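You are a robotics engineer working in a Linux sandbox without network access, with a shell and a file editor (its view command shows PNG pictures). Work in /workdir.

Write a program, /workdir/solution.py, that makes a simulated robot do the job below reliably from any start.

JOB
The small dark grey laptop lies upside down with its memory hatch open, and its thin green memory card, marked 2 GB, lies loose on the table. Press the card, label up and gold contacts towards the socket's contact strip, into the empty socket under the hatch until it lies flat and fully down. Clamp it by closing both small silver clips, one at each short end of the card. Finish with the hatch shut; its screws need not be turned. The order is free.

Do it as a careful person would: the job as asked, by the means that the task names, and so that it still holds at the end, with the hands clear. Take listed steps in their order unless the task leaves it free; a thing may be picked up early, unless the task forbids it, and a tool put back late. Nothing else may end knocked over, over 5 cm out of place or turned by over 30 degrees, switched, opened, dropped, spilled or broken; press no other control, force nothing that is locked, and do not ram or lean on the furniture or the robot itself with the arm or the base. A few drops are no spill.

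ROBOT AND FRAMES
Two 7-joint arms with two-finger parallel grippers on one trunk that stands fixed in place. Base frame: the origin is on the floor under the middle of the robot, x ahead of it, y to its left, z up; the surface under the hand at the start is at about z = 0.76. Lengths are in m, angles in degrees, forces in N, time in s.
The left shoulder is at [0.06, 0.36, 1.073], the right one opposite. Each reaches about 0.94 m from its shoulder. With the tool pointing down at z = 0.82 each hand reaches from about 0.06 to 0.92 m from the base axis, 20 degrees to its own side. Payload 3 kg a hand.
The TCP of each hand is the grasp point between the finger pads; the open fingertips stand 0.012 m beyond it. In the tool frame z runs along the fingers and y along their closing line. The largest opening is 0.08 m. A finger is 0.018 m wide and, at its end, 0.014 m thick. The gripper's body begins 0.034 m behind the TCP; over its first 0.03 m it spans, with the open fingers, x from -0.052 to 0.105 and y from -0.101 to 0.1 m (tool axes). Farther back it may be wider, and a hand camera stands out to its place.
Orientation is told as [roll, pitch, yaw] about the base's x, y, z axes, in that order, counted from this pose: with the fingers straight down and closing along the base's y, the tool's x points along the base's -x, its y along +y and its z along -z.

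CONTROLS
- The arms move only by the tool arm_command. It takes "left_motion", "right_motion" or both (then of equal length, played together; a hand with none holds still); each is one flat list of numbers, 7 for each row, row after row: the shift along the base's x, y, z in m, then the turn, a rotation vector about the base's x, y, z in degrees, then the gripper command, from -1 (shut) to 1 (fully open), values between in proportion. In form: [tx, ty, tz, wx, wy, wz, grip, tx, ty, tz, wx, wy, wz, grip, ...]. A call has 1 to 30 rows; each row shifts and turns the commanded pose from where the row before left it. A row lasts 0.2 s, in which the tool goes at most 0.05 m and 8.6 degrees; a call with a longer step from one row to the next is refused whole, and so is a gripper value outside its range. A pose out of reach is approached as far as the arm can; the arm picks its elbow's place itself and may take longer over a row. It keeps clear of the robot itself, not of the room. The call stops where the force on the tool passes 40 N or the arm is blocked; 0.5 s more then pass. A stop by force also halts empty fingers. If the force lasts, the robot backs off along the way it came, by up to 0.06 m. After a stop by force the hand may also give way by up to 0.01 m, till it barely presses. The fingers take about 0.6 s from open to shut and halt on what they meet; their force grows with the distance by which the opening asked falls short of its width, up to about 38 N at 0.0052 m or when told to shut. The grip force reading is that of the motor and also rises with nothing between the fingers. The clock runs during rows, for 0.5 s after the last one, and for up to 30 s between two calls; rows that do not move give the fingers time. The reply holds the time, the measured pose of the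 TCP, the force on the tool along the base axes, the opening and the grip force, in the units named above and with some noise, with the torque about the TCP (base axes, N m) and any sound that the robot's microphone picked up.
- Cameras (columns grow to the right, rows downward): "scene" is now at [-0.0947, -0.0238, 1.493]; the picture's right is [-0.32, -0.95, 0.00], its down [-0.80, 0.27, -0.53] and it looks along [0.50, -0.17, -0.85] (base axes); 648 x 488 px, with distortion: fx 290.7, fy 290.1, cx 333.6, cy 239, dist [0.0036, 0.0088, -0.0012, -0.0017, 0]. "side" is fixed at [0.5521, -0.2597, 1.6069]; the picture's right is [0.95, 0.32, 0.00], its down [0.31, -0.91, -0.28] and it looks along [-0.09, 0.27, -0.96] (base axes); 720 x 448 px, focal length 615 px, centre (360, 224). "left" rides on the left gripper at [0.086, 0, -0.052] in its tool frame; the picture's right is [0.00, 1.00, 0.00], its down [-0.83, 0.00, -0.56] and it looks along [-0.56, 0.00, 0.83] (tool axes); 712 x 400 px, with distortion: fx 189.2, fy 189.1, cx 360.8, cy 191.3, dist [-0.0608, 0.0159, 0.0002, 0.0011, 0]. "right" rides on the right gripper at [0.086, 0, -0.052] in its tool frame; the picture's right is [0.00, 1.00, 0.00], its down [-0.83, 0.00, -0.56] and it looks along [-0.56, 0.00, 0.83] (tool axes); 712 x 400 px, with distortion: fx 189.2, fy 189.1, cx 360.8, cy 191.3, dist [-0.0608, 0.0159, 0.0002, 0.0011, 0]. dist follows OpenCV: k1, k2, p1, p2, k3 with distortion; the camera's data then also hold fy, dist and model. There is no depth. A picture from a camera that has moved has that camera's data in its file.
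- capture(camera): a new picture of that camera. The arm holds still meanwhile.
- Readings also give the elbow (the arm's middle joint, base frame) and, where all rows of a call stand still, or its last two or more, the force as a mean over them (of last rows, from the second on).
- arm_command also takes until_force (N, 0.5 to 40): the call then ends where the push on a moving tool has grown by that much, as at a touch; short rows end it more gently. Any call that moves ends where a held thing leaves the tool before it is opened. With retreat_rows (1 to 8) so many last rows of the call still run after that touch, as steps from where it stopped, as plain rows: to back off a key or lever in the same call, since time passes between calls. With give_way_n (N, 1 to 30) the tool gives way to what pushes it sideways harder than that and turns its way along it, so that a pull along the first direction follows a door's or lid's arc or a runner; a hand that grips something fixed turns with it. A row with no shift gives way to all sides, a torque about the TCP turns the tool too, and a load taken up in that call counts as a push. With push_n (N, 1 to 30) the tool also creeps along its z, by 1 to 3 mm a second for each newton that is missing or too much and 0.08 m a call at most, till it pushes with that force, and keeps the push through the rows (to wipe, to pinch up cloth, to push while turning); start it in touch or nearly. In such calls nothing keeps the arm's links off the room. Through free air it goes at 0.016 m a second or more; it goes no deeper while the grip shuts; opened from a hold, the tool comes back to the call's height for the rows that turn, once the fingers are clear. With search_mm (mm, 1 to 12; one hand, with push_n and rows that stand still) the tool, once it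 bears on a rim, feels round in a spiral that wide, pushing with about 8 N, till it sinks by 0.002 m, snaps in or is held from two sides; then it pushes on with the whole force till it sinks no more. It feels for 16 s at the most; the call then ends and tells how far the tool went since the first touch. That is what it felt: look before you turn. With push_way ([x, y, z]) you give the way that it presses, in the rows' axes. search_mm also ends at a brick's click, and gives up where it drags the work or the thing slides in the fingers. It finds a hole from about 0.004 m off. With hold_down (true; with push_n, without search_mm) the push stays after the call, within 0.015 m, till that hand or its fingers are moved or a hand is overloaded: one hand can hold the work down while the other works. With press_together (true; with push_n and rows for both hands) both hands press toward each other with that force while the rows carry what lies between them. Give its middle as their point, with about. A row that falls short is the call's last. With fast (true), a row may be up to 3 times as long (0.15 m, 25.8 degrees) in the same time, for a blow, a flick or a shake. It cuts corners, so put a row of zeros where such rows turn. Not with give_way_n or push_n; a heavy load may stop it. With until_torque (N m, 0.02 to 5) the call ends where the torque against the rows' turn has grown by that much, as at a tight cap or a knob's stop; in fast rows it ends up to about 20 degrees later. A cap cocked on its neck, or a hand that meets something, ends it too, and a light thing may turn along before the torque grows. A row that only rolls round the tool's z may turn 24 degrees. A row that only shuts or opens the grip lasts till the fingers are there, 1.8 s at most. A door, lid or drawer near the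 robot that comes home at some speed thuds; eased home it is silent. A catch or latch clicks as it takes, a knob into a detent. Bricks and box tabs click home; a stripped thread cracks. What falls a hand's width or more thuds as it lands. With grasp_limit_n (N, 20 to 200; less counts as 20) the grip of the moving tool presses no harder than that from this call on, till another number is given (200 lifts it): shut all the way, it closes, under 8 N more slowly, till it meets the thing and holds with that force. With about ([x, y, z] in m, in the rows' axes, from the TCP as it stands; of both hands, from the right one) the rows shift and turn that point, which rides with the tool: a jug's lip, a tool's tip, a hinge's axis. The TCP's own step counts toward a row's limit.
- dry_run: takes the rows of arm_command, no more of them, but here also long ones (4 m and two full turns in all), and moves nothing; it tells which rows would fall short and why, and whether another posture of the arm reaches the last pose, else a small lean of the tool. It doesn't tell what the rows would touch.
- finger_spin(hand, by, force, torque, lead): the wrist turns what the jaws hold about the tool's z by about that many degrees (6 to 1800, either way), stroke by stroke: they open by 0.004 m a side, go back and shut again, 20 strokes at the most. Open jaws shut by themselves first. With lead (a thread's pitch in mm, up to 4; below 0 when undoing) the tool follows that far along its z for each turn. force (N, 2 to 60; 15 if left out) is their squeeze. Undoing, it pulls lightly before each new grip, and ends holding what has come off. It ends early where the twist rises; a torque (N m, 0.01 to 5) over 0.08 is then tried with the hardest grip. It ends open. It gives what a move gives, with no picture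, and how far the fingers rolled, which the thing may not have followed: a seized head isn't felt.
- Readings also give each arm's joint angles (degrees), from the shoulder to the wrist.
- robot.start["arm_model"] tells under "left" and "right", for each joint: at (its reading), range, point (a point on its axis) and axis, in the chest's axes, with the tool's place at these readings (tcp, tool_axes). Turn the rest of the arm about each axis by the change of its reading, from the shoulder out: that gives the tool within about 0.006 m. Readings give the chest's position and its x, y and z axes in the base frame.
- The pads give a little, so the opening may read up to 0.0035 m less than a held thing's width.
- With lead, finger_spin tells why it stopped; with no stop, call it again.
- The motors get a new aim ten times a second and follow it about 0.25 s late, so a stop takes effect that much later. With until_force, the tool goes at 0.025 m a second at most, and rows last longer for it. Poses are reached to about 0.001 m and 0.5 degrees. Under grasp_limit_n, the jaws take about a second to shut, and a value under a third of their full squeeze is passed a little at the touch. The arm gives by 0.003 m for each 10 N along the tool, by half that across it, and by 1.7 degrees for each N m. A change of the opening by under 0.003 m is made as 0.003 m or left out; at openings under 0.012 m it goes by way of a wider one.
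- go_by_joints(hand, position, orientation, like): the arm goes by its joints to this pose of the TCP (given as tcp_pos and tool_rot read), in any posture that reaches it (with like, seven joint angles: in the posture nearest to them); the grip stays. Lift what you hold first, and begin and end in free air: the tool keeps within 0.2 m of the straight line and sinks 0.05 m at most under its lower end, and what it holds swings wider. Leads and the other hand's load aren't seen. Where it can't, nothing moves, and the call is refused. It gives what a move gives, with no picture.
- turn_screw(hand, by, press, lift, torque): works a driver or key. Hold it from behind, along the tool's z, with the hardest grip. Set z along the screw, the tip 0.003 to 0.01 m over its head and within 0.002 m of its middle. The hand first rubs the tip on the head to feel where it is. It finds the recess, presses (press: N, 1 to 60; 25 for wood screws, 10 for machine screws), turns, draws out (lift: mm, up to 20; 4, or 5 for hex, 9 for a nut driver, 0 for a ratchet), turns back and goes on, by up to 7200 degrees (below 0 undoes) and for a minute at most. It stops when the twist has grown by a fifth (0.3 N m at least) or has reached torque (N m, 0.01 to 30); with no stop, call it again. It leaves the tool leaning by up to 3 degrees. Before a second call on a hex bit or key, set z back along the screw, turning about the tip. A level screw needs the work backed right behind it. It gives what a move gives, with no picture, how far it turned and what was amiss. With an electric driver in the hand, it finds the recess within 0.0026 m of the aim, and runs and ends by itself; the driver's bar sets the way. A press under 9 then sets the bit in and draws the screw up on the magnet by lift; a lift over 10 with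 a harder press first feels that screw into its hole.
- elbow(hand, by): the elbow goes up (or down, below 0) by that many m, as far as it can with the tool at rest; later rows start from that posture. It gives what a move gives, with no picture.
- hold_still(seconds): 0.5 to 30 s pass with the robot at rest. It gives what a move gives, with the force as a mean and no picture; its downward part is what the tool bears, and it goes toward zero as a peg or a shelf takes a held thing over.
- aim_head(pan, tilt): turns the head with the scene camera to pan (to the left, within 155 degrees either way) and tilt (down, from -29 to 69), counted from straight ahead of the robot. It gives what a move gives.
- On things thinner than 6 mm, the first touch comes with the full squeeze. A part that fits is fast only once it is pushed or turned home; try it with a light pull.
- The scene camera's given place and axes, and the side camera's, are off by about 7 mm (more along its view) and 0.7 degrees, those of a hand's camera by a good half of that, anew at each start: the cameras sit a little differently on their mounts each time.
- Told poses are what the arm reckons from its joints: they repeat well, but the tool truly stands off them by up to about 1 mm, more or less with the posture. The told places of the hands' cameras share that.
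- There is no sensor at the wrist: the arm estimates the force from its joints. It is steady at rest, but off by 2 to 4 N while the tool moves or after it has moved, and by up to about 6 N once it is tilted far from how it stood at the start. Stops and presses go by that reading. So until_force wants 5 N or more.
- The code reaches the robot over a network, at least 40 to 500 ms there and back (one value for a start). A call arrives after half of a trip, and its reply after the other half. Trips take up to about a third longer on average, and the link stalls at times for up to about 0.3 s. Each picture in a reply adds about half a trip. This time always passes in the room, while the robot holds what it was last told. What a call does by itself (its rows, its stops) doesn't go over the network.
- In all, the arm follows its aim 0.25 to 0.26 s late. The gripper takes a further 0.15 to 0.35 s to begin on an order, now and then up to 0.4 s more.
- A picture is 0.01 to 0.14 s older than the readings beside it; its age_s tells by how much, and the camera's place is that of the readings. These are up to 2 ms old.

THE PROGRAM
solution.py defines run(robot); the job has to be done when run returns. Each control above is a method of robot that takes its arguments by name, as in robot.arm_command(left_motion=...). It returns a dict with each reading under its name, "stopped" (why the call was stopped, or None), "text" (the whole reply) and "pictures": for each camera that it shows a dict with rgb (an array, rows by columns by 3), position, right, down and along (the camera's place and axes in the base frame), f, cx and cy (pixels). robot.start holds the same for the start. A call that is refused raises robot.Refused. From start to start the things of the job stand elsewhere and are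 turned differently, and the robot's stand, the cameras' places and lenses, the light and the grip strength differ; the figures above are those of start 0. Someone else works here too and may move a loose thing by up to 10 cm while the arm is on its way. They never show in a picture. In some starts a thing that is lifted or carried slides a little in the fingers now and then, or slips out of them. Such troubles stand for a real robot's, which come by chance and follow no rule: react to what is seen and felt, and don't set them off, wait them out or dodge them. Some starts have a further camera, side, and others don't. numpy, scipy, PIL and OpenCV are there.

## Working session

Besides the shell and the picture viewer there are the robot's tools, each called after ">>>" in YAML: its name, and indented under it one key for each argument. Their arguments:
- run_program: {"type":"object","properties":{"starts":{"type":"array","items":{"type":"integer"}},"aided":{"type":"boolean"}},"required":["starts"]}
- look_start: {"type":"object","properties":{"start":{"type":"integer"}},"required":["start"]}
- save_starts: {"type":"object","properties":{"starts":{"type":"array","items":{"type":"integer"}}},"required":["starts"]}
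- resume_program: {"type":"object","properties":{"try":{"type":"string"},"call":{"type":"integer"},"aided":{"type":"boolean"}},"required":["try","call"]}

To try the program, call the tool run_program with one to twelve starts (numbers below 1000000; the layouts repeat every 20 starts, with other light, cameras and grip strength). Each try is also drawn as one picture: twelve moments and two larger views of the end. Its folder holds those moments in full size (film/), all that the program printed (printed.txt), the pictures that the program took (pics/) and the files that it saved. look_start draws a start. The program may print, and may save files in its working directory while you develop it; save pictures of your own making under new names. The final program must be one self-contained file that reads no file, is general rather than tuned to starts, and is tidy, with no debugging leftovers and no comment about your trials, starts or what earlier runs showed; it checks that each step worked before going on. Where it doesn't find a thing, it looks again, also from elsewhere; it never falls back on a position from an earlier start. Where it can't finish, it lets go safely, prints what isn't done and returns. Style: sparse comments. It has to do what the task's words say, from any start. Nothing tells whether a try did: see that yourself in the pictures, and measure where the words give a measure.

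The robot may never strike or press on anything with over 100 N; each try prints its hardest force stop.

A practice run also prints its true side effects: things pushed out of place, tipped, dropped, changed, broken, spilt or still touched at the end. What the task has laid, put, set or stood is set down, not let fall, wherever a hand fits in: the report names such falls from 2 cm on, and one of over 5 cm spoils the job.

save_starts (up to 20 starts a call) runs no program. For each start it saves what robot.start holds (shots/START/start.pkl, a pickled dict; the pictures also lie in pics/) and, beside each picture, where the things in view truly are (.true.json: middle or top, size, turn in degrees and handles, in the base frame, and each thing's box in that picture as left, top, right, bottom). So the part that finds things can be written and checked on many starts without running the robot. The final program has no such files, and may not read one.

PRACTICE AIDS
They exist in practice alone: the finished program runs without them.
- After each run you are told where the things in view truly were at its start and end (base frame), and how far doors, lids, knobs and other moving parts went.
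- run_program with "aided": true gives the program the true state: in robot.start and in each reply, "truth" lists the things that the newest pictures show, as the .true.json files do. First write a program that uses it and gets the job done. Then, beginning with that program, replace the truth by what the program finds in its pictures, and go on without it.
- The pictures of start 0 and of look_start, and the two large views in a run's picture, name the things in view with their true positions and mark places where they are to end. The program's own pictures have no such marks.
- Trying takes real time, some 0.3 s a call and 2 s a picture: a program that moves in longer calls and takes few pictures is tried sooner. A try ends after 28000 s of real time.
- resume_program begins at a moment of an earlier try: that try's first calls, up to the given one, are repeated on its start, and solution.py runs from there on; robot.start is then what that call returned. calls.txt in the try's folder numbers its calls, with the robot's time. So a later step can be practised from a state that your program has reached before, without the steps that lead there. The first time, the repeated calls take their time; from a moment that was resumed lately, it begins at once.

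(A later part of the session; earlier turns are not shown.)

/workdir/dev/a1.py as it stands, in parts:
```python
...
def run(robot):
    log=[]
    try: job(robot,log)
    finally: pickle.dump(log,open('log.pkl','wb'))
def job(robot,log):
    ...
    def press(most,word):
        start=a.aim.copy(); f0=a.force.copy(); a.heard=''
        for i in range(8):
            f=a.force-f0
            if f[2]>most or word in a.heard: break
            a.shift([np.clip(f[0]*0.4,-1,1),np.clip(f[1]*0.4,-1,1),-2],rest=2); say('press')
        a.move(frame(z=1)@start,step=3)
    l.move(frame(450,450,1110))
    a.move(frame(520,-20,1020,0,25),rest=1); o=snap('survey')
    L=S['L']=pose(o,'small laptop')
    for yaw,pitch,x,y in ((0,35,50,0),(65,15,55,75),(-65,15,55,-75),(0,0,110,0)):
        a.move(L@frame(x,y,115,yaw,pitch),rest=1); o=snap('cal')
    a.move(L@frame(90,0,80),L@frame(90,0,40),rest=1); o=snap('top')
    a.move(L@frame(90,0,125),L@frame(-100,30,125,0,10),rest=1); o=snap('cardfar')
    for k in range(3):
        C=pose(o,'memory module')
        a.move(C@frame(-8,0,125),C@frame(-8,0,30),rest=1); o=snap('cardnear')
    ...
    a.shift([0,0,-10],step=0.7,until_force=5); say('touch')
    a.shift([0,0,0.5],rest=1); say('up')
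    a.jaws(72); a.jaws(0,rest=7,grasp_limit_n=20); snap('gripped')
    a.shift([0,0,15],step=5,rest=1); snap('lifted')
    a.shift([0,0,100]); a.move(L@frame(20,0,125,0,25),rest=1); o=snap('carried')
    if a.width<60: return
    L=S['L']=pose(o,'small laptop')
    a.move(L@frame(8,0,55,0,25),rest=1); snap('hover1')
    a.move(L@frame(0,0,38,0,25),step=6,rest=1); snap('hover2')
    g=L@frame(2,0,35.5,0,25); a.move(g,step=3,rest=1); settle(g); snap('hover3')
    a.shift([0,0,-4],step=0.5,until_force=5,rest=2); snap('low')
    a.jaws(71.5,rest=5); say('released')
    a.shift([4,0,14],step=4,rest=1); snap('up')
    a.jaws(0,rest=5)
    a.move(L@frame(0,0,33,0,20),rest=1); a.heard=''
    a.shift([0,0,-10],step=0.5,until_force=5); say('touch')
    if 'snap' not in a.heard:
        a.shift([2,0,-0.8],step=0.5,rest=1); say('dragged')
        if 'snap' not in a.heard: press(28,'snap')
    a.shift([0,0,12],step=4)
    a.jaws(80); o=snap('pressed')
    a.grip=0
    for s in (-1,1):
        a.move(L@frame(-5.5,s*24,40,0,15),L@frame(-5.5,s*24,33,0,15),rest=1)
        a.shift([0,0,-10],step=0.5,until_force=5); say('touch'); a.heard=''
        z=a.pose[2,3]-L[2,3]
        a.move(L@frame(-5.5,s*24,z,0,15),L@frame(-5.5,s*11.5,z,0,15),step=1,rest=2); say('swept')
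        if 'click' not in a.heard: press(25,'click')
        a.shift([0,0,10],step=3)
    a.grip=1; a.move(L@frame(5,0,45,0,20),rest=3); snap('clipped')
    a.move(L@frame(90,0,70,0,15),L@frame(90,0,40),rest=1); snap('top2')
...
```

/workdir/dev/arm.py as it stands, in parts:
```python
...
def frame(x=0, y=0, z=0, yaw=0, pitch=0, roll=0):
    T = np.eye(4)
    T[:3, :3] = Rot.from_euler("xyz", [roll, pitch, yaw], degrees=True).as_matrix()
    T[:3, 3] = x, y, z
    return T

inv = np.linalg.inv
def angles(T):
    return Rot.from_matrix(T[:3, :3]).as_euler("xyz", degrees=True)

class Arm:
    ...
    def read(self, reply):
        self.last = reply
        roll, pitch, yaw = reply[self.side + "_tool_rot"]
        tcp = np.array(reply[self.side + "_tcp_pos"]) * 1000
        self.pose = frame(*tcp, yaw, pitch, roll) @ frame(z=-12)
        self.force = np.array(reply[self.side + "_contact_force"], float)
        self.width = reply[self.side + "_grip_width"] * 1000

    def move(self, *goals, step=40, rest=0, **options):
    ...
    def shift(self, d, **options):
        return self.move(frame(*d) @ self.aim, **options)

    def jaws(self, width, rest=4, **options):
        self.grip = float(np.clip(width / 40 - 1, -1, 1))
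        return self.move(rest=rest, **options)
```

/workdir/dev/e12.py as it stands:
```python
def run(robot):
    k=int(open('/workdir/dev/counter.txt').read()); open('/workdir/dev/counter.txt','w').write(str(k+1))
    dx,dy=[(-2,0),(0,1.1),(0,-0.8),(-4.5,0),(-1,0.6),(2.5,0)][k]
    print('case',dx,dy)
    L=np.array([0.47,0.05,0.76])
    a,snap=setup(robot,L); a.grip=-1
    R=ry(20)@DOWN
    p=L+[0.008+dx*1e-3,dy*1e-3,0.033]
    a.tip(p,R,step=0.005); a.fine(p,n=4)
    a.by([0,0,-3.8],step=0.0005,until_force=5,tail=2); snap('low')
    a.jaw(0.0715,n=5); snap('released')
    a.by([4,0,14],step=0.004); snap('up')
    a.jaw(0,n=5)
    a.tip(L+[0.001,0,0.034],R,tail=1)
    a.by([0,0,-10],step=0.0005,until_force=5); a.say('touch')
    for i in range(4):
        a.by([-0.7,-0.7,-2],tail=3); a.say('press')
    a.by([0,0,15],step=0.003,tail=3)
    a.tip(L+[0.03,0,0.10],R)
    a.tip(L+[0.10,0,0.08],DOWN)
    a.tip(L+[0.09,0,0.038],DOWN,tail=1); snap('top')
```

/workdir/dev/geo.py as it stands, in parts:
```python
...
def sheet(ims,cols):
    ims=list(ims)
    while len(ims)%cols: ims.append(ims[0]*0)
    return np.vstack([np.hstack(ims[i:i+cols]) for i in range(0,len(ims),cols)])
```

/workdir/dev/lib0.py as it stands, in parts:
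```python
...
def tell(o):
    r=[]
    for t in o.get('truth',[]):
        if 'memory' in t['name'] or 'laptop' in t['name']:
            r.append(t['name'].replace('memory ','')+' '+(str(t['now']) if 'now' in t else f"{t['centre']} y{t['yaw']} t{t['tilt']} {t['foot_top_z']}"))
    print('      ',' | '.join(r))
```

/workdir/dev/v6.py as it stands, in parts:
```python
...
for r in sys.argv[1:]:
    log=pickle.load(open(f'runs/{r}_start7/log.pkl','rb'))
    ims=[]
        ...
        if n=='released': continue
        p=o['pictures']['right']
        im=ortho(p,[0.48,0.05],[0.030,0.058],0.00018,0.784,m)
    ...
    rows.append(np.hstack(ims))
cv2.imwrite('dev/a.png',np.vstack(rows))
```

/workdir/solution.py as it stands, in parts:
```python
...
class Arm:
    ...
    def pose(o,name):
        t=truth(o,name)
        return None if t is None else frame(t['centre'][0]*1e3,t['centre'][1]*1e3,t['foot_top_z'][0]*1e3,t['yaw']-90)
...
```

```bash
cd /workdir; for s in 0 1 2; do echo == $s; grep -n -A1 -E '^(gripped|lifted|carried|hover|low|released|up )' runs/019_start$s/printed.txt | grep -v '^--' | sed -E 's/small laptop.*hatch [0-9.]+ \| //' | cut -c1-150; done; python3 dev/v3.py runs/019_start0 && python3 -c "
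import cv2; im=cv2.imread('/workdir/dev/a.png'); print(im.shape)"
cat > dev/v3.py <<'EOF'
import sys; sys.path.insert(0,'dev')
from geo import *
log=pickle.load(open(sys.argv[1]+'/log.pkl','rb'))
ims=[]
for i,(n,o) in enumerate(log):
    p=list(o['pictures'].values())[0]
    im=cv2.resize(p['rgb'][:,:,::-1],(623,350),interpolation=cv2.INTER_AREA)
    cv2.putText(im,f'{i} {n}',(5,18),0,0.55,(0,255,255),1); ims.append(im)
cv2.imwrite('dev/a.png',sheet(ims,3))
EOF
python3 dev/v3.py runs/019_start0
```

```text
== 0
19:up t 27.0 [-167.4    50.98    0.4 ] [-0.1  0.   0. ] F [-0.8 -0.2 -0.4] w 79.9
20:gripped t 31.2 [-167.5    50.98    0.4 ] [-0.1  0.   0. ] F [-1.2 -0.3 -0.1] w 66.6
21-        module [0.41, 0.001, 0.762] y90.0 t0
22:lifted t 32.6 [-167.4    50.78   15.7 ] [-0.1  0.   0. ] F [ 0.7  0.9 -2.2] w 66.6
23-        module [0.41, 0.001, 0.777] y90.0 t0
24:carried t 35.6 [ 19.17  -1.35 124.91] [ 0.3 24.8  0.1] F [ 0.   0.4 -0.6] w 66.6
25-        module [0.596, -0.051, 0.882] y90.0 t28
26:hover1 t 36.8 [ 7.71 -0.17 54.83] [ 0.2 25.1  0.1] F [-0.2  0.  -1.1] w 66.6
27-        module [0.584, -0.05, 0.812] y90.0 t29
28:hover2 t 38.5 [-0.59 -0.47 38.43] [ 0.2 25.1  0.1] F [-0.8 -0.7 -0.9] w 66.6
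29-        module [0.576, -0.05, 0.795] y90.0 t29
30:hover3 t 40.7 [ 2.01  0.13 35.93] [ 0.2 25.1  0.1] F [-0.2 -0.7 -0.9] w 66.6
31-        module [0.579, -0.05, 0.793] y90.0 t29
32:low t 43.3 [ 1.91  0.31 31.83] [ 0.1 25.1  0.1] F [ 0.3 -1.9 -0.1] w 66.6
33-        module [0.579, -0.05, 0.789] y90.0 t29
34:released t 45.3 [ 1.91  0.31 31.83] [ 0.1 25.1  0.1] F [ 0.2 -1.8 -1. ] w 71.8
35:up t 46.9 [ 5.71  0.21 45.23] [ 0.1 25.1  0.1] F [-0.6 -0.6 -0.5] w 71.8
36-        module [0.578, -0.05, 0.782] y90.0 t0
== 1
19:up t 31.4 [-168.04   50.68    0.4 ] [-0.1  0.2 -0.3] F [-0.3 -0.5  1. ] w 79.9
20:gripped t 36.0 [-168.04   50.68    0.4 ] [-0.1  0.2 -0.3] F [-0.3 -0.6  1. ] w 66.8
21-        module [0.31, 0.101, 0.762] y90.0 t0
22:lifted t 38.1 [-167.94   50.98   15.7 ] [-0.1  0.2 -0.3] F [-0.7 -0.5  0. ] w 66.8
23-        module [0.31, 0.101, 0.777] y90.0 t0
24:carried t 41.9 [ 19.73  -0.34 124.62] [ 0.3 25.   0. ] F [-1.  -1.8  0.8] w 66.8
25-        module [0.498, 0.051, 0.882] y90.0 t25
26:hover1 t 43.9 [ 7.85  0.06 54.32] [ 0.3 24.9  0. ] F [-0.5 -1.5  0.6] w 66.8
27-        module [0.486, 0.051, 0.812] y90.0 t25
28:hover2 t 46.1 [ 0.35 -0.15 37.72] [ 0.3 24.9  0.1] F [0.1 0.3 1.2] w 66.8
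29-        module [0.478, 0.051, 0.795] y90.0 t25
30:hover3 t 55.2 [ 1.95  0.16 35.42] [ 0.3 24.9  0. ] F [-0.8  0.1  1.2] w 66.8
31-        module [0.48, 0.051, 0.793] y90.0 t25
33:low t 58.1 [ 2.15  0.26 34.32] [ 0.3 24.9  0. ] F [-0.6  0.3  2.2] w 66.8
34-        module [0.48, 0.051, 0.792] y90.0 t25
35:released t 60.9 [ 2.05  0.32 34.32] [ 0.3 24.9  0.5] F [-1.   0.4  1.9] w 71.6
36:up t 62.7 [ 6.05  0.22 47.82] [ 0.3 24.9  0.5] F [-1.   0.   0.7] w 71.6
37-        module [0.479, 0.051, 0.785] y91.0 t6
== 2
19:up t 30.0 [-167.82   50.22    0.4 ] [ 0.1  0.1 -0.1] F [-1.7 -1.5 -0.8] w 79.9
20:gripped t 34.4 [-167.82   50.22    0.4 ] [ 0.1  0.1 -0.1] F [-1.6 -1.5 -1.1] w 66.7
21-        module [0.41, 0.05, 0.762] y90.0 t0
22:lifted t 36.3 [-168.02   50.52   15.8 ] [ 0.1  0.1 -0.1] F [-0.5 -1.9 -2.2] w 66.7
23-        module [0.41, 0.05, 0.777] y90.0 t0
24:carried t 40.0 [ 20.05  -0.83 124.72] [-0.1 24.9  0.1] F [ 0.9 -0.3 -1.3] w 66.7
25-        module [0.598, 0.0, 0.883] y90.0 t25
26:hover1 t 41.7 [ 8.37  0.17 54.71] [-0.1 24.8  0.1] F [ 1.  -3.  -0.9] w 66.7
27-        module [0.586, 0.0, 0.813] y90.0 t25
28:hover2 t 43.8 [-0.03  0.47 38.11] [-0.1 24.8  0.1] F [ 0.9 -4.3 -0.9] w 66.7
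29-        module [0.578, 0.001, 0.796] y90.0 t25
30:hover3 t 52.2 [ 2.27 -0.43 35.61] [-0.1 24.8  0.1] F [ 0.5 -3.2 -1.5] w 66.7
31-        module [0.58, 0.0, 0.794] y90.0 t25
32:low t 55.2 [ 1.87  0.57 31.11] [-0.1 24.8  0.1] F [ 0.4 -3.4 -1.9] w 66.7
33-        module [0.579, 0.001, 0.789] y90.0 t25
34:released t 57.8 [ 1.87  0.57 31.11] [-0.1 24.8  0.1] F [ 0.4 -3.1 -1.7] w 71.5
35:up t 59.6 [ 5.27 -0.53 45.11] [-0.1 24.8  0.1] F [ 0.6 -1.4 -2.2] w 71.5
36-        module [0.579, 0.0, 0.782] y89.0 t0
(5200, 1852, 3)
```

View /workdir/dev/a.png

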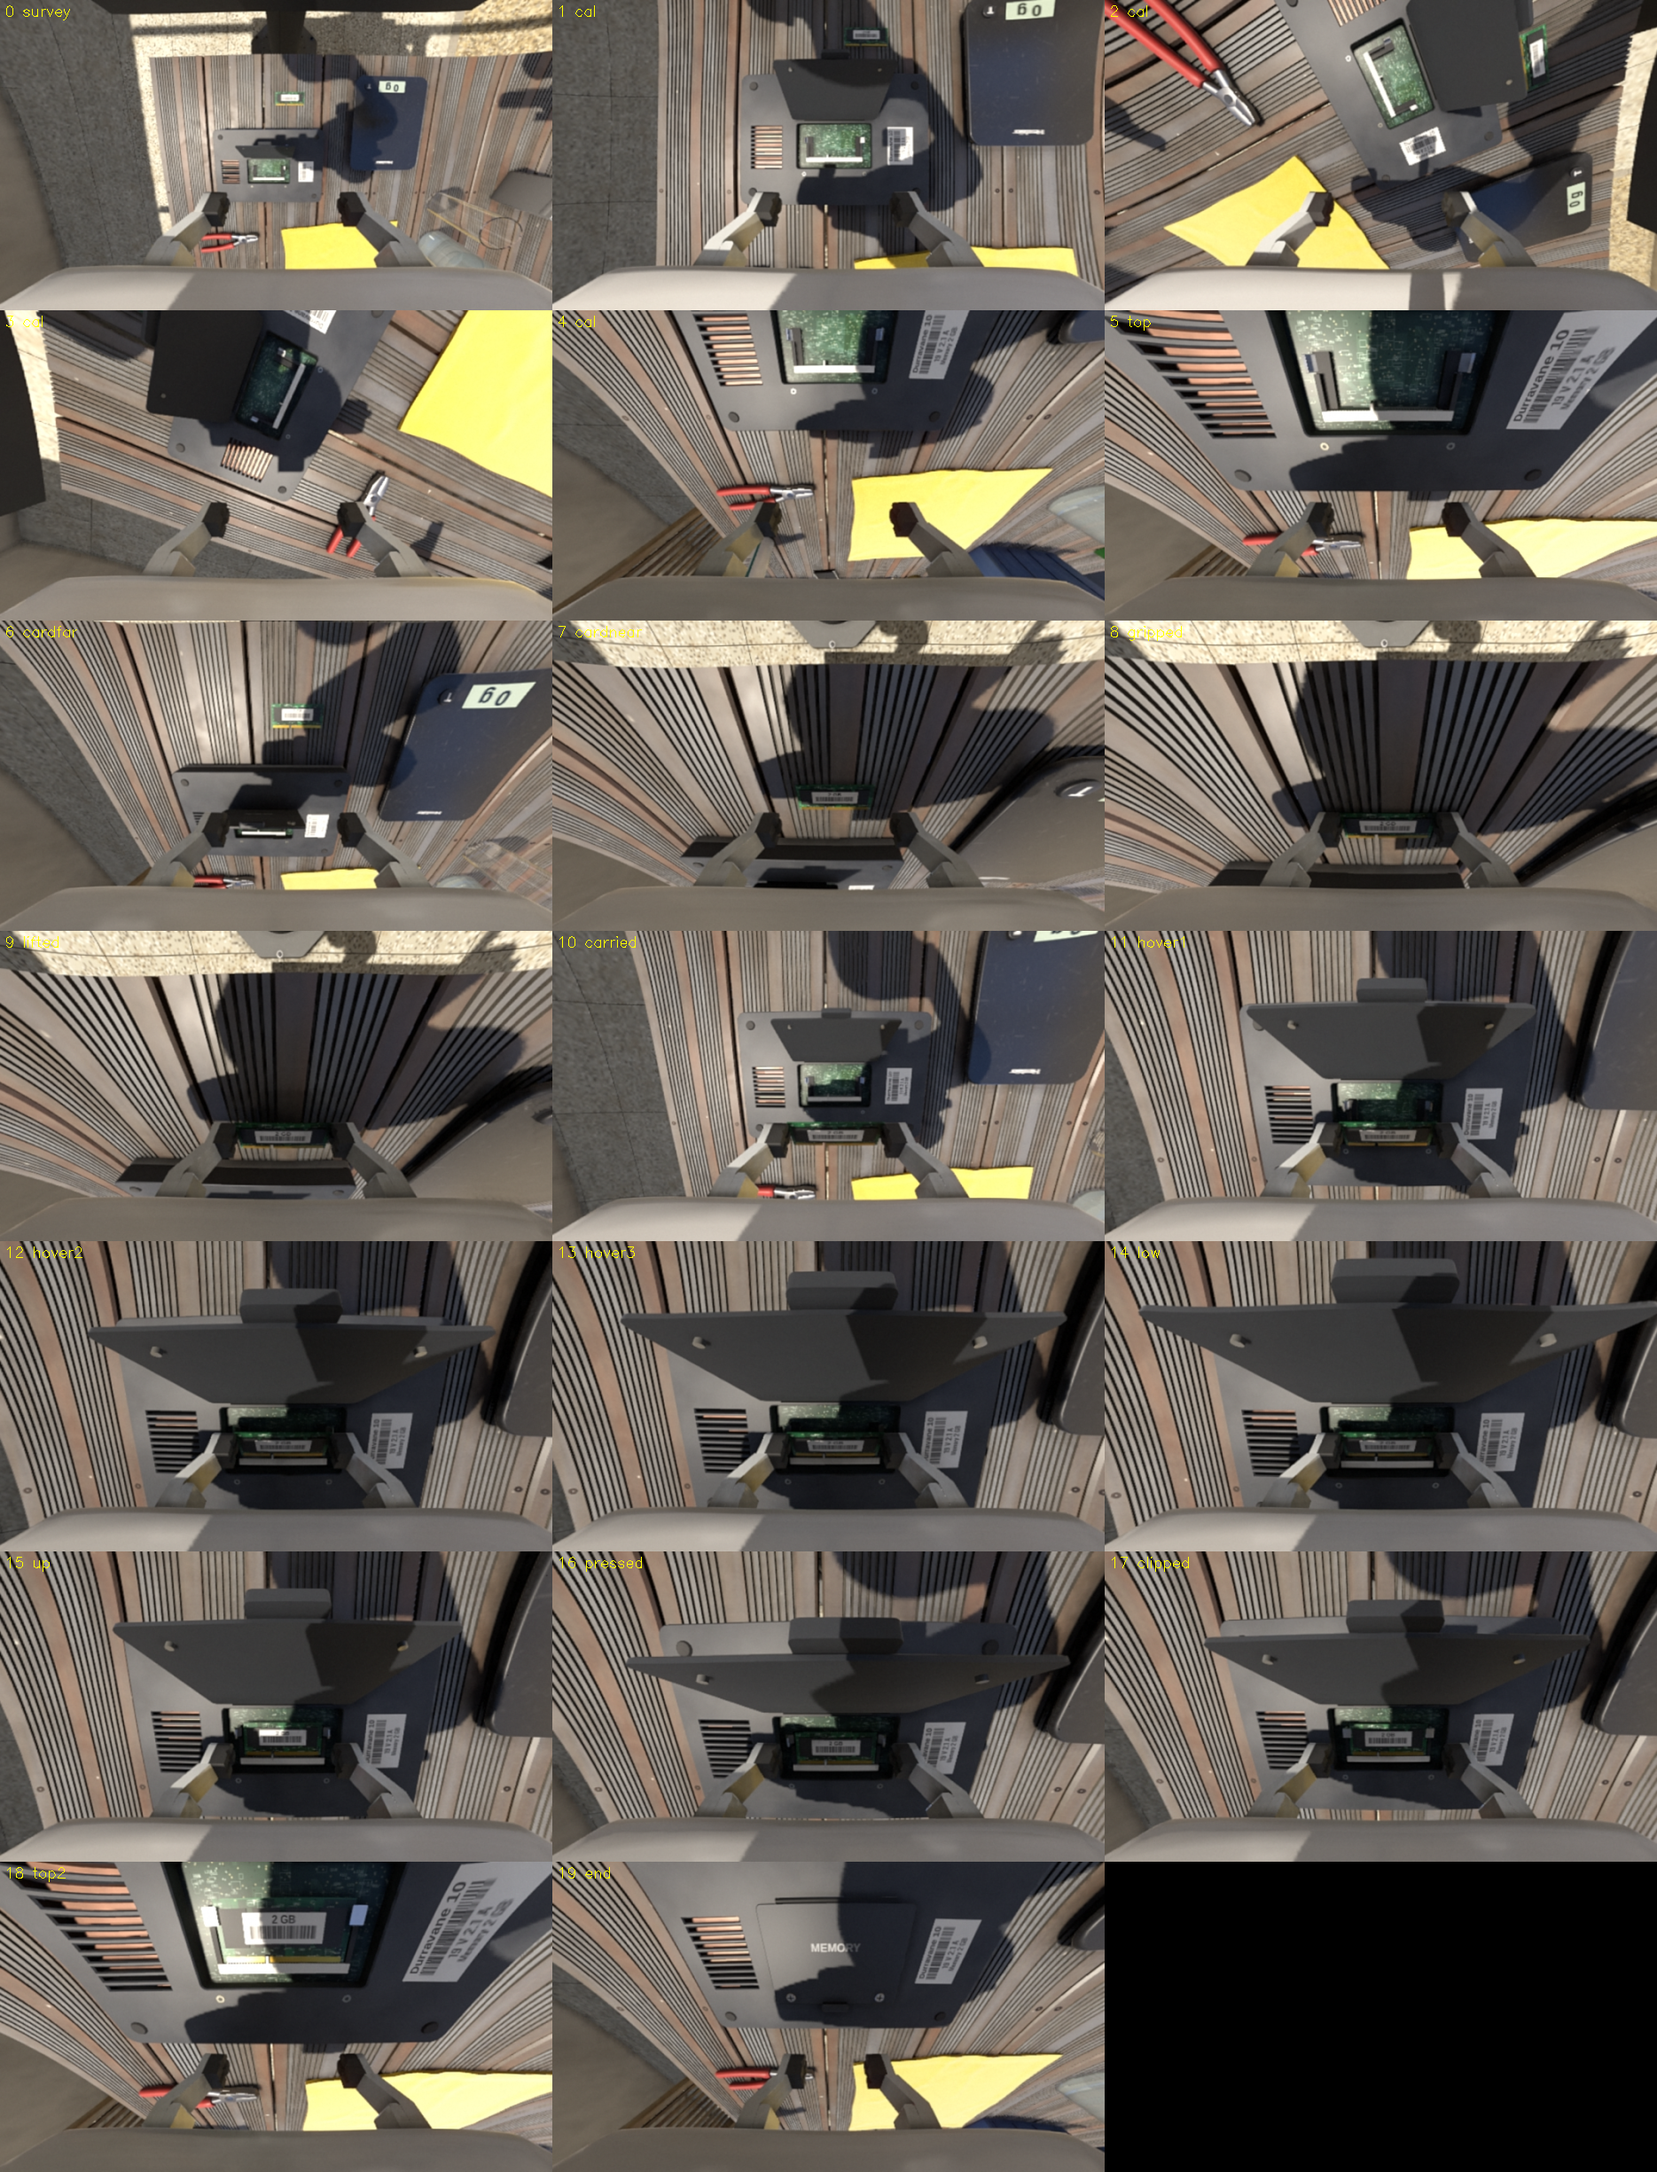

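```bash
cd /workdir && grep -n capture runs/019_start1/calls.txt | head -14 && cat > dev/e13.py <<'EOF'
import pickle
np.set_printoptions(precision=2,suppress=True,linewidth=200)
def tell(o):
    r=[]
    for t in o.get('truth',[]):
        if 'module' in t['name'] or 'laptop' in t['name']:
            r.append(t['name'].replace('memory ','')+' '+(str(t['now']) if 'now' in t else f"{t['centre']} y{t['yaw']} t{t['tilt']} {t['foot_top_z']}"))
    return ' | '.join(r)
def run(robot):
    k=int(open('/workdir/dev/counter.txt').read()); open('/workdir/dev/counter.txt','w').write(str(k+1))
    dy=[0,1.2,-1.2,2.0,-2.0][k]
    a=Arm(robot,'right'); a.grip=-1
    L=frame(470,50-0.7+dy,760); log=[]
    def say(n):
        P=inv(L)@a.pose
        print(n,P[:3,3],angles(P),'F',a.force,'w',round(a.width,1),tell(a.last))
    def snap(n):
        o=robot.capture(camera='right'); o['hand']=a.pose.copy(); log.append((n,o)); say(n); pickle.dump(log,open('log.pkl','wb'))
    foot=frame(23,0,-0.4)
    def at(x,y,z,roll=0): return L@frame(x,y,z,roll=roll)@frame(pitch=25)@inv(foot)
    print('case',dy)
    a.move(at(19.5,1.6,30,3),step=6,rest=1); say('hover')
    a.move(at(19.5,1.6,23.3,3),step=0.7,rest=1,until_force=6); snap('dipped')
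    a.move(at(19.5,-1.8,23.3,3),step=0.7,rest=1); say('side')
    a.move(at(19.5,-1.8,21.3,0),step=0.5,rest=1,until_force=6); say('level')
    a.move(at(19.5,-1.0,21.3,0),at(23.3,-1.0,21.3,0),step=0.7,rest=1); snap('forward')
    a.jaws(71.5,rest=5); say('released')
    a.shift([4,0,14],step=4,rest=1); snap('up')
    a.jaws(0,rest=5)
    a.move(L@frame(0,-1,33,0,20),rest=1); a.heard=''
    a.shift([0,0,-10],step=0.5,until_force=5); say('touch')
    a.shift([0,0,14],step=4,rest=1); snap('up')
EOF
echo 0 > dev/counter.txt; cat dev/arm.py dev/e13.py > solution.py
```

```text
3:3 4.0 s capture
5:5 6.6 s capture
7:7 10.0 s capture
9:9 15.1 s capture
11:11 18.3 s capture
13:13 20.3 s capture
15:15 23.3 s capture
17:17 25.8 s capture
23:23 36.3 s capture
25:25 38.3 s capture
28:28 42.3 s capture
30:30 44.1 s capture
32:32 46.5 s capture
40:40 55.5 s capture
```

>>> resume_program:
  try: "019_start1"
  call: 30
  aided: true

```text
start 1: the program ran to its end; ended at 72 s after 15 calls; force stops 0; side effects: none; picture: runs/020_start1/film.png
truly, at the start (base frame, m): small laptop middle [0.47, 0.05, 0.773], turned 90.0 degrees; right memory clip middle [0.472, 0.09, 0.782], turned to 65.0 degrees (shut 0.0, open 65.0); memory hatch middle [0.425, 0.05, 0.825], turned to 118.2 degrees (shut 0.0, open 120.0); drinking glass middle [0.58, 0.51, 0.815], turned 90.0 degrees; pliers middle [0.697, -0.067, 0.768], turned 100.0 degrees; spray bottle trigger middle [0.898, -0.181, 0.985], turned to -0.0 degrees (shut 0.0, open 20.0); kitchen scale middle [0.37, 0.33, 0.769], turned -90.0 degrees; water beaker middle [0.71, 0.52, 0.825], turned 90.0 degrees; spray bottle middle [0.88, -0.15, 0.895], turned 120.0 degrees; kitchen scale tare button middle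 [0.284, 0.275, 0.779], slid to -0.0 (shut 0.0, open 0.002); microfibre cloth middle [0.799, 0.251, 0.763], its own corners [[0.976, 0.094, 0.763], [0.955, 0.417, 0.764], [0.632, 0.402, 0.763], [0.653, 0.08, 0.765]], 100% lying open
truly, at the end (base frame, m): small laptop middle [0.47, 0.049, 0.773], turned 90.0 degrees; left memory clip middle [0.472, 0.009, 0.782], turned to 65.0 degrees (shut 0.0, open 65.0); right memory clip middle [0.472, 0.089, 0.782], turned to 65.0 degrees (shut 0.0, open 65.0); memory hatch middle [0.424, 0.049, 0.825], turned to 118.6 degrees (shut 0.0, open 120.0); memory module middle [0.48, 0.049, 0.782], turned 90.0 degrees; left hatch screw middle [0.409, 0.009, 0.85], turned to 0.0 degrees (shut 0.0, open 1440.0); right hatch screw middle [0.409, 0.089, 0.85], turned to 0.0 degrees (shut 0.0, open 1440.0); pliers middle [0.697, -0.067, 0.768], turned 100.0 degrees; kitchen scale tare button middle [0.284, 0.275, 0.779], slid to -0.0 (shut 0.0, open 0.002); kitchen scale middle [0.37, 0.33, 0.769], turned -90.0 degrees; drinking glass middle [0.58, 0.51, 0.815], turned 90.0 degrees; microfibre cloth middle [0.799, 0.251, 0.763], its own corners [[0.976, 0.094, 0.763], [0.955, 0.417, 0.764], [0.632, 0.402, 0.763], [0.653, 0.08, 0.765]], 100% lying open; water beaker middle [0.71, 0.52, 0.825], turned 90.0 degrees; parts bin middle [0.55, 0.73, 0.797], turned 160.0 degrees
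truly, parts that move: right memory clip turns from 0 (shut) to 65 (open) degrees: 65 at the start, 65 to 65 on the way, 65 at the end; memory hatch turns from 0 (shut) to 120 (open) degrees: 118.2 at the start, 118.2 to 118.6 on the way, 118.6 at the end; spray bottle trigger turns from 0 (shut) to 20 (open) degrees: -0 at the start, -0 to -0 on the way, -0 at the end; kitchen scale tare button slides from 0 (shut) to 2 (open) mm: -0 at the start, -0 to -0 on the way, -0 at the end; left memory clip turns from 0 (shut) to 65 (open) degrees: 65 at the start, 65 to 65 on the way, 65 at the end; right hatch screw turns from 0 (shut) to 1440 (open) degrees: -0 at the start, -0 to -0 on the way, 0 at the end; left hatch screw turns from 0 (shut) to 1440 (open) degrees: -0 at the start, -0 to -0 on the way, 0 at the end
case 0
hover [-1.42  0.25 40.11] [ 2.8 24.7  1.6] F [-0.8  0.7  1.2] w 66.8 small laptop [0.47, 0.05, 0.773] y90.0 t0 [0.76, 0.786] | module [0.477, 0.051, 0.798] y90.0 t25 [0.788, 0.807]
dipped [-0.92  1.15 33.01] [ 2.8 24.7  1.6] F [-0.5  0.6  0.7] w 66.8 small laptop [0.47, 0.05, 0.773] y90.0 t0 [0.76, 0.786] | module [0.477, 0.051, 0.791] y90.0 t25 [0.781, 0.8]
side [-1.62 -1.72 33.11] [ 3.  24.7  1.7] F [-0.2  3.7  0.3] w 66.8 small laptop [0.47, 0.049, 0.773] y90.0 t0 [0.76, 0.786] | module [0.476, 0.048, 0.791] y91.0 t25 [0.781, 0.8]
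level [-1.61 -1.97 31.5 ] [-0.2 24.7  0.3] F [-0.8  1.5  0.2] w 66.8 small laptop [0.47, 0.049, 0.773] y90.0 t0 [0.76, 0.786] | module [0.476, 0.048, 0.789] y90.0 t24 [0.781, 0.797]
forward [ 2.49 -1.27 31.2 ] [-0.2 24.7  0.3] F [-0.6  0.1  0. ] w 66.8 small laptop [0.47, 0.049, 0.773] y90.0 t0 [0.76, 0.786] | module [0.481, 0.049, 0.789] y90.0 t24 [0.781, 0.797]
released [ 2.49 -1.17 31.3 ] [-0.2 24.7  0.3] F [-0.6  0.1  0.1] w 71.6 small laptop [0.47, 0.049, 0.773] y90.0 t0 [0.76, 0.786] | module [0.48, 0.049, 0.782] y90.0 t0 [0.78, 0.784]
up [ 6.19 -0.87 45.2 ] [-0.2 24.7  0.3] F [-0.3 -0.3  0.4] w 71.6 small laptop [0.47, 0.049, 0.773] y90.0 t0 [0.76, 0.786] | module [0.48, 0.049, 0.782] y90.0 t0 [0.78, 0.784]
   >> heard: snap | stopped in row 15 (right hand): touch
touch [-0.18 -0.93 27.72] [-0.  19.9  0.4] F [-0.2 -1.1  0.7] w 0.0 small laptop [0.47, 0.049, 0.773] y90.0 t0 [0.76, 0.786] | module [0.48, 0.049, 0.782] y90.0 t0 [0.781, 0.784]
up [-0.58 -1.23 41.72] [-0.  19.9  0.4] F [-1.1  0.  -1.4] w 0.0 small laptop [0.47, 0.049, 0.773] y90.0 t0 [0.76, 0.786] | module [0.48, 0.049, 0.782] y90.0 t0 [0.781, 0.784]
```

>>> resume_program:
  try: "019_start1"
  call: 30
  aided: true

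```text
start 1: the program ran to its end; ended at 72 s after 15 calls; force stops 0; side effects: none; picture: runs/021_start1/film.png
truly, at the start (base frame, m): small laptop middle [0.47, 0.05, 0.773], turned 90.0 degrees; right memory clip middle [0.472, 0.09, 0.782], turned to 65.0 degrees (shut 0.0, open 65.0); memory hatch middle [0.425, 0.05, 0.825], turned to 118.2 degrees (shut 0.0, open 120.0); drinking glass middle [0.58, 0.51, 0.815], turned 90.0 degrees; pliers middle [0.697, -0.067, 0.768], turned 100.0 degrees; spray bottle trigger middle [0.898, -0.181, 0.985], turned to -0.0 degrees (shut 0.0, open 20.0); kitchen scale middle [0.37, 0.33, 0.769], turned -90.0 degrees; water beaker middle [0.71, 0.52, 0.825], turned 90.0 degrees; spray bottle middle [0.88, -0.15, 0.895], turned 120.0 degrees; kitchen scale tare button middle [0.284, 0.275, 0.779], slid to -0.0 (shut 0.0, open 0.002); microfibre cloth middle [0.799, 0.251, 0.763], its own corners [[0.976, 0.094, 0.763], [0.955, 0.417, 0.764], [0.632, 0.402, 0.763], [0.653, 0.08, 0.765]], 100% lying open
truly, at the end (base frame, m): small laptop middle [0.47, 0.05, 0.773], turned 90.0 degrees; left memory clip middle [0.472, 0.011, 0.782], turned to 65.0 degrees (shut 0.0, open 65.0); right memory clip middle [0.472, 0.09, 0.782], turned to 65.0 degrees (shut 0.0, open 65.0); memory hatch middle [0.424, 0.05, 0.825], turned to 118.4 degrees (shut 0.0, open 120.0); memory module middle [0.48, 0.05, 0.782], turned 90.0 degrees; left hatch screw middle [0.409, 0.01, 0.85], turned to 0.0 degrees (shut 0.0, open 1440.0); right hatch screw middle [0.409, 0.09, 0.85], turned to 0.0 degrees (shut 0.0, open 1440.0); pliers middle [0.697, -0.067, 0.768], turned 100.0 degrees; kitchen scale tare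 button middle [0.284, 0.275, 0.779], slid to -0.0 (shut 0.0, open 0.002); kitchen scale middle [0.37, 0.33, 0.769], turned -90.0 degrees; drinking glass middle [0.58, 0.51, 0.815], turned 90.0 degrees; microfibre cloth middle [0.799, 0.251, 0.763], its own corners [[0.976, 0.094, 0.763], [0.955, 0.417, 0.764], [0.632, 0.402, 0.763], [0.653, 0.08, 0.765]], 100% lying open; water beaker middle [0.71, 0.52, 0.825], turned 90.0 degrees; parts bin middle [0.55, 0.73, 0.797], turned 160.0 degrees
truly, parts that move: right memory clip turns from 0 (shut) to 65 (open) degrees: 65 at the start, 65 to 65 on the way, 65 at the end; memory hatch turns from 0 (shut) to 120 (open) degrees: 118.2 at the start, 118.2 to 118.4 on the way, 118.4 at the end; spray bottle trigger turns from 0 (shut) to 20 (open) degrees: -0 at the start, -0 to -0 on the way, -0 at the end; kitchen scale tare button slides from 0 (shut) to 2 (open) mm: -0 at the start, -0 to -0 on the way, -0 at the end; left memory clip turns from 0 (shut) to 65 (open) degrees: 65 at the start, 65 to 65 on the way, 65 at the end; right hatch screw turns from 0 (shut) to 1440 (open) degrees: -0 at the start, -0 to -0 on the way, 0 at the end; left hatch screw turns from 0 (shut) to 1440 (open) degrees: -0 at the start, -0 to -0 on the way, 0 at the end
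case 1.2
hover [-0.94  1.25 39.92] [ 3.3 24.8  1.6] F [-0.4  0.6  1.2] w 66.8 small laptop [0.47, 0.05, 0.773] y90.0 t0 [0.76, 0.786] | module [0.477, 0.053, 0.797] y90.0 t25 [0.788, 0.807]
dipped [-1.14  1.25 33.72] [ 3.3 24.8  1.6] F [-0.7  0.1  0.9] w 66.8 small laptop [0.47, 0.05, 0.773] y90.0 t0 [0.76, 0.786] | module [0.477, 0.053, 0.79] y90.0 t27 [0.78, 0.801]
side [-1.74 -1.74 33.43] [ 3.4 24.8  1.7] F [-0.6  2.4  1.2] w 66.8 small laptop [0.47, 0.05, 0.773] y90.0 t0 [0.76, 0.786] | module [0.476, 0.049, 0.79] y90.0 t27 [0.78, 0.8]
level [-1.41 -1.53 31.7 ] [ 0.  24.7  0.3] F [-1.3 -0.6  3.1] w 66.8 small laptop [0.47, 0.05, 0.773] y90.0 t0 [0.76, 0.786] | module [0.477, 0.05, 0.788] y90.0 t27 [0.78, 0.796]
forward [ 1.77 -1.64 31.41] [-0.1 24.8  0.2] F [-1.2 -0.7  1.1] w 66.8 small laptop [0.47, 0.05, 0.773] y90.0 t0 [0.76, 0.786] | module [0.48, 0.05, 0.788] y90.0 t27 [0.78, 0.797]
released [ 1.77 -1.64 31.41] [-0.1 24.8  0.2] F [-1.3 -0.6  0.9] w 71.6 small laptop [0.47, 0.05, 0.773] y90.0 t0 [0.76, 0.786] | module [0.479, 0.05, 0.782] y90.0 t0 [0.78, 0.784]
up [ 5.77 -2.04 45.61] [-0.1 24.8  0.2] F [-0.8 -0.5  0.8] w 71.6 small laptop [0.47, 0.05, 0.773] y90.0 t0 [0.76, 0.786] | module [0.479, 0.05, 0.782] y90.0 t0 [0.78, 0.784]
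   >> heard: snap | stopped in row 15 (right hand): touch
touch [-0.38 -1.05 27.52] [-0.2 19.9  0.1] F [-1.  -1.2  0.4] w 0.0 small laptop [0.47, 0.05, 0.773] y90.0 t0 [0.76, 0.786] | module [0.48, 0.05, 0.782] y90.0 t0 [0.781, 0.784]
up [-0.88 -1.75 41.82] [-0.2 19.9  0.1] F [-1.4  0.  -1.5] w 0.0 small laptop [0.47, 0.05, 0.773] y90.0 t0 [0.76, 0.786] | module [0.48, 0.05, 0.782] y90.0 t0 [0.781, 0.784]
```

>>> resume_program:
  try: "019_start1"
  call: 30
  aided: true

```text
start 1: the program ran to its end; ended at 72 s after 15 calls; force stops 0; side effects: none; picture: runs/022_start1/film.png
truly, at the start (base frame, m): small laptop middle [0.47, 0.05, 0.773], turned 90.0 degrees; right memory clip middle [0.472, 0.09, 0.782], turned to 65.0 degrees (shut 0.0, open 65.0); memory hatch middle [0.425, 0.05, 0.825], turned to 118.2 degrees (shut 0.0, open 120.0); drinking glass middle [0.58, 0.51, 0.815], turned 90.0 degrees; pliers middle [0.697, -0.067, 0.768], turned 100.0 degrees; spray bottle trigger middle [0.898, -0.181, 0.985], turned to -0.0 degrees (shut 0.0, open 20.0); kitchen scale middle [0.37, 0.33, 0.769], turned -90.0 degrees; water beaker middle [0.71, 0.52, 0.825], turned 90.0 degrees; spray bottle middle [0.88, -0.15, 0.895], turned 120.0 degrees; kitchen scale tare button middle [0.284, 0.275, 0.779], slid to -0.0 (shut 0.0, open 0.002); microfibre cloth middle [0.799, 0.251, 0.763], its own corners [[0.976, 0.094, 0.763], [0.955, 0.417, 0.764], [0.632, 0.402, 0.763], [0.653, 0.08, 0.765]], 100% lying open
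truly, at the end (base frame, m): small laptop middle [0.47, 0.048, 0.773], turned 90.0 degrees; left memory clip middle [0.472, 0.008, 0.782], turned to 65.0 degrees (shut 0.0, open 65.0); right memory clip middle [0.472, 0.087, 0.782], turned to 65.0 degrees (shut 0.0, open 65.0); memory hatch middle [0.424, 0.048, 0.825], turned to 118.6 degrees (shut 0.0, open 120.0); memory module middle [0.48, 0.048, 0.782], turned 89.0 degrees; left hatch screw middle [0.409, 0.008, 0.85], turned to 0.0 degrees (shut 0.0, open 1440.0); right hatch screw middle [0.409, 0.088, 0.85], turned to 0.0 degrees (shut 0.0, open 1440.0); pliers middle [0.697, -0.067, 0.768], turned 100.0 degrees; kitchen scale tare button middle [0.284, 0.275, 0.779], slid to -0.0 (shut 0.0, open 0.002); kitchen scale middle [0.37, 0.33, 0.769], turned -90.0 degrees; drinking glass middle [0.58, 0.51, 0.815], turned 90.0 degrees; microfibre cloth middle [0.799, 0.251, 0.763], its own corners [[0.976, 0.094, 0.763], [0.955, 0.417, 0.764], [0.632, 0.402, 0.763], [0.653, 0.08, 0.765]], 100% lying open; water beaker middle [0.71, 0.52, 0.825], turned 90.0 degrees; parts bin middle [0.55, 0.73, 0.797], turned 160.0 degrees
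truly, parts that move: right memory clip turns from 0 (shut) to 65 (open) degrees: 65 at the start, 65 to 65 on the way, 65 at the end; memory hatch turns from 0 (shut) to 120 (open) degrees: 118.2 at the start, 118.2 to 118.6 on the way, 118.6 at the end; spray bottle trigger turns from 0 (shut) to 20 (open) degrees: -0 at the start, -0 to -0 on the way, -0 at the end; kitchen scale tare button slides from 0 (shut) to 2 (open) mm: -0 at the start, -0 to -0 on the way, -0 at the end; left memory clip turns from 0 (shut) to 65 (open) degrees: 65 at the start, 65 to 65 on the way, 65 at the end; right hatch screw turns from 0 (shut) to 1440 (open) degrees: -0 at the start, -0 to -0 on the way, 0 at the end; left hatch screw turns from 0 (shut) to 1440 (open) degrees: -0 at the start, -0 to -0 on the way, 0 at the end
case -1.2
hover [-1.02  1.28 39.91] [ 2.9 24.7  1.5] F [-1.   0.8  1. ] w 66.8 small laptop [0.47, 0.05, 0.773] y90.0 t0 [0.76, 0.786] | module [0.477, 0.05, 0.797] y90.0 t25 [0.788, 0.807]
dipped [-1.42  1.07 32.91] [ 2.9 24.7  1.6] F [-0.9  0.8  0.4] w 66.8 small laptop [0.47, 0.05, 0.773] y90.0 t0 [0.76, 0.786] | module [0.477, 0.05, 0.791] y90.0 t25 [0.781, 0.8]
side [-1.22 -1.22 32.91] [ 3.  24.7  1.7] F [-0.4  3.5  0.9] w 66.8 small laptop [0.47, 0.049, 0.773] y90.0 t0 [0.76, 0.786] | module [0.477, 0.048, 0.791] y91.0 t25 [0.781, 0.8]
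level [-1.33 -1.81 31.21] [ 0.2 24.8  0.6] F [-0.1  0.7  1. ] w 66.8 small laptop [0.47, 0.048, 0.773] y90.0 t0 [0.76, 0.786] | module [0.477, 0.047, 0.789] y91.0 t25 [0.781, 0.797]
forward [ 2.17 -1.01 31.11] [ 0.2 24.8  0.6] F [-0.5 -0.3  1.5] w 66.8 small laptop [0.47, 0.048, 0.773] y90.0 t0 [0.76, 0.786] | module [0.48, 0.048, 0.789] y91.0 t25 [0.781, 0.797]
released [ 2.19 -1.02 31.3 ] [-0.4 24.7  0.4] F [-0.5 -0.2  1.4] w 71.6 small laptop [0.47, 0.048, 0.773] y90.0 t0 [0.76, 0.786] | module [0.48, 0.048, 0.782] y89.0 t0 [0.78, 0.784]
up [ 5.99 -1.61 44.7 ] [-0.4 24.7  0.3] F [-0.4 -0.4  1. ] w 71.6 small laptop [0.47, 0.048, 0.773] y90.0 t0 [0.76, 0.786] | module [0.48, 0.048, 0.782] y89.0 t0 [0.78, 0.784]
   >> heard: snap | stopped in row 15 (right hand): touch
touch [-0.56 -1.67 27.61] [-0.2 19.8  0.4] F [-0.9 -1.1  0.1] w 0.0 small laptop [0.47, 0.048, 0.773] y90.0 t0 [0.76, 0.786] | module [0.48, 0.048, 0.782] y89.0 t0 [0.781, 0.784]
up [-0.76 -1.65 41.21] [-0.1 19.8  0.4] F [-1.2  0.2 -1.7] w 0.0 small laptop [0.47, 0.048, 0.773] y90.0 t0 [0.76, 0.786] | module [0.48, 0.048, 0.782] y89.0 t0 [0.781, 0.784]
```

```bash
cd /workdir && python3 - <<'EOF'
s=open('dev/a1.py').read()
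old=s[s.index("    a.move(L@frame(0,0,38,0,25),step=6"):s.index("    a.jaws(71.5,rest=5)")]
new='''    foot=frame(23,0,-0.4)
    def at(x,y,z,roll=0): return L@frame(x,y,z,roll=roll)@frame(pitch=25)@inv(foot)
    a.move(at(15,0,33),step=6,rest=1); snap('hover2')
    a.move(at(19.5,1.6,28,3),step=6,rest=1); snap('hover3')
    a.move(at(19.5,1.6,23.3,3),step=0.7,rest=1,until_force=6); say('dipped')
    a.move(at(19.5,-1.8,23.3,3),step=0.7,rest=1); say('side')
    a.move(at(19.5,-1.8,21.3,0),step=0.5,rest=1,until_force=6); snap('level')
    a.move(at(19.5,-1.0,21.3,0),at(23.3,-1.0,21.3,0),step=0.7,rest=1); snap('low')
'''
s=s.replace(old,new)
s=s.replace("""    try: job(robot,log)
    finally: pickle.dump(log,open('log.pkl','wb'))""","""    import sys; out=sys.stdout; sys.stdout=open('verbose.txt','w')
    try: job(robot,log)
    finally:
        pickle.dump(log,open('log.pkl','wb')); sys.stdout.close(); sys.stdout=out""")
s=s.replace("520,-20,1020,0,25","540,0,1020,0,15")
s=s.replace("    a.grip=0\n","    a.grip=0; L=L@frame(0,-0.7,0)\n")
open('dev/a1.py','w').write(s)
EOF
cat dev/arm.py dev/a1.py > solution.py
```

```text
(no output)
```

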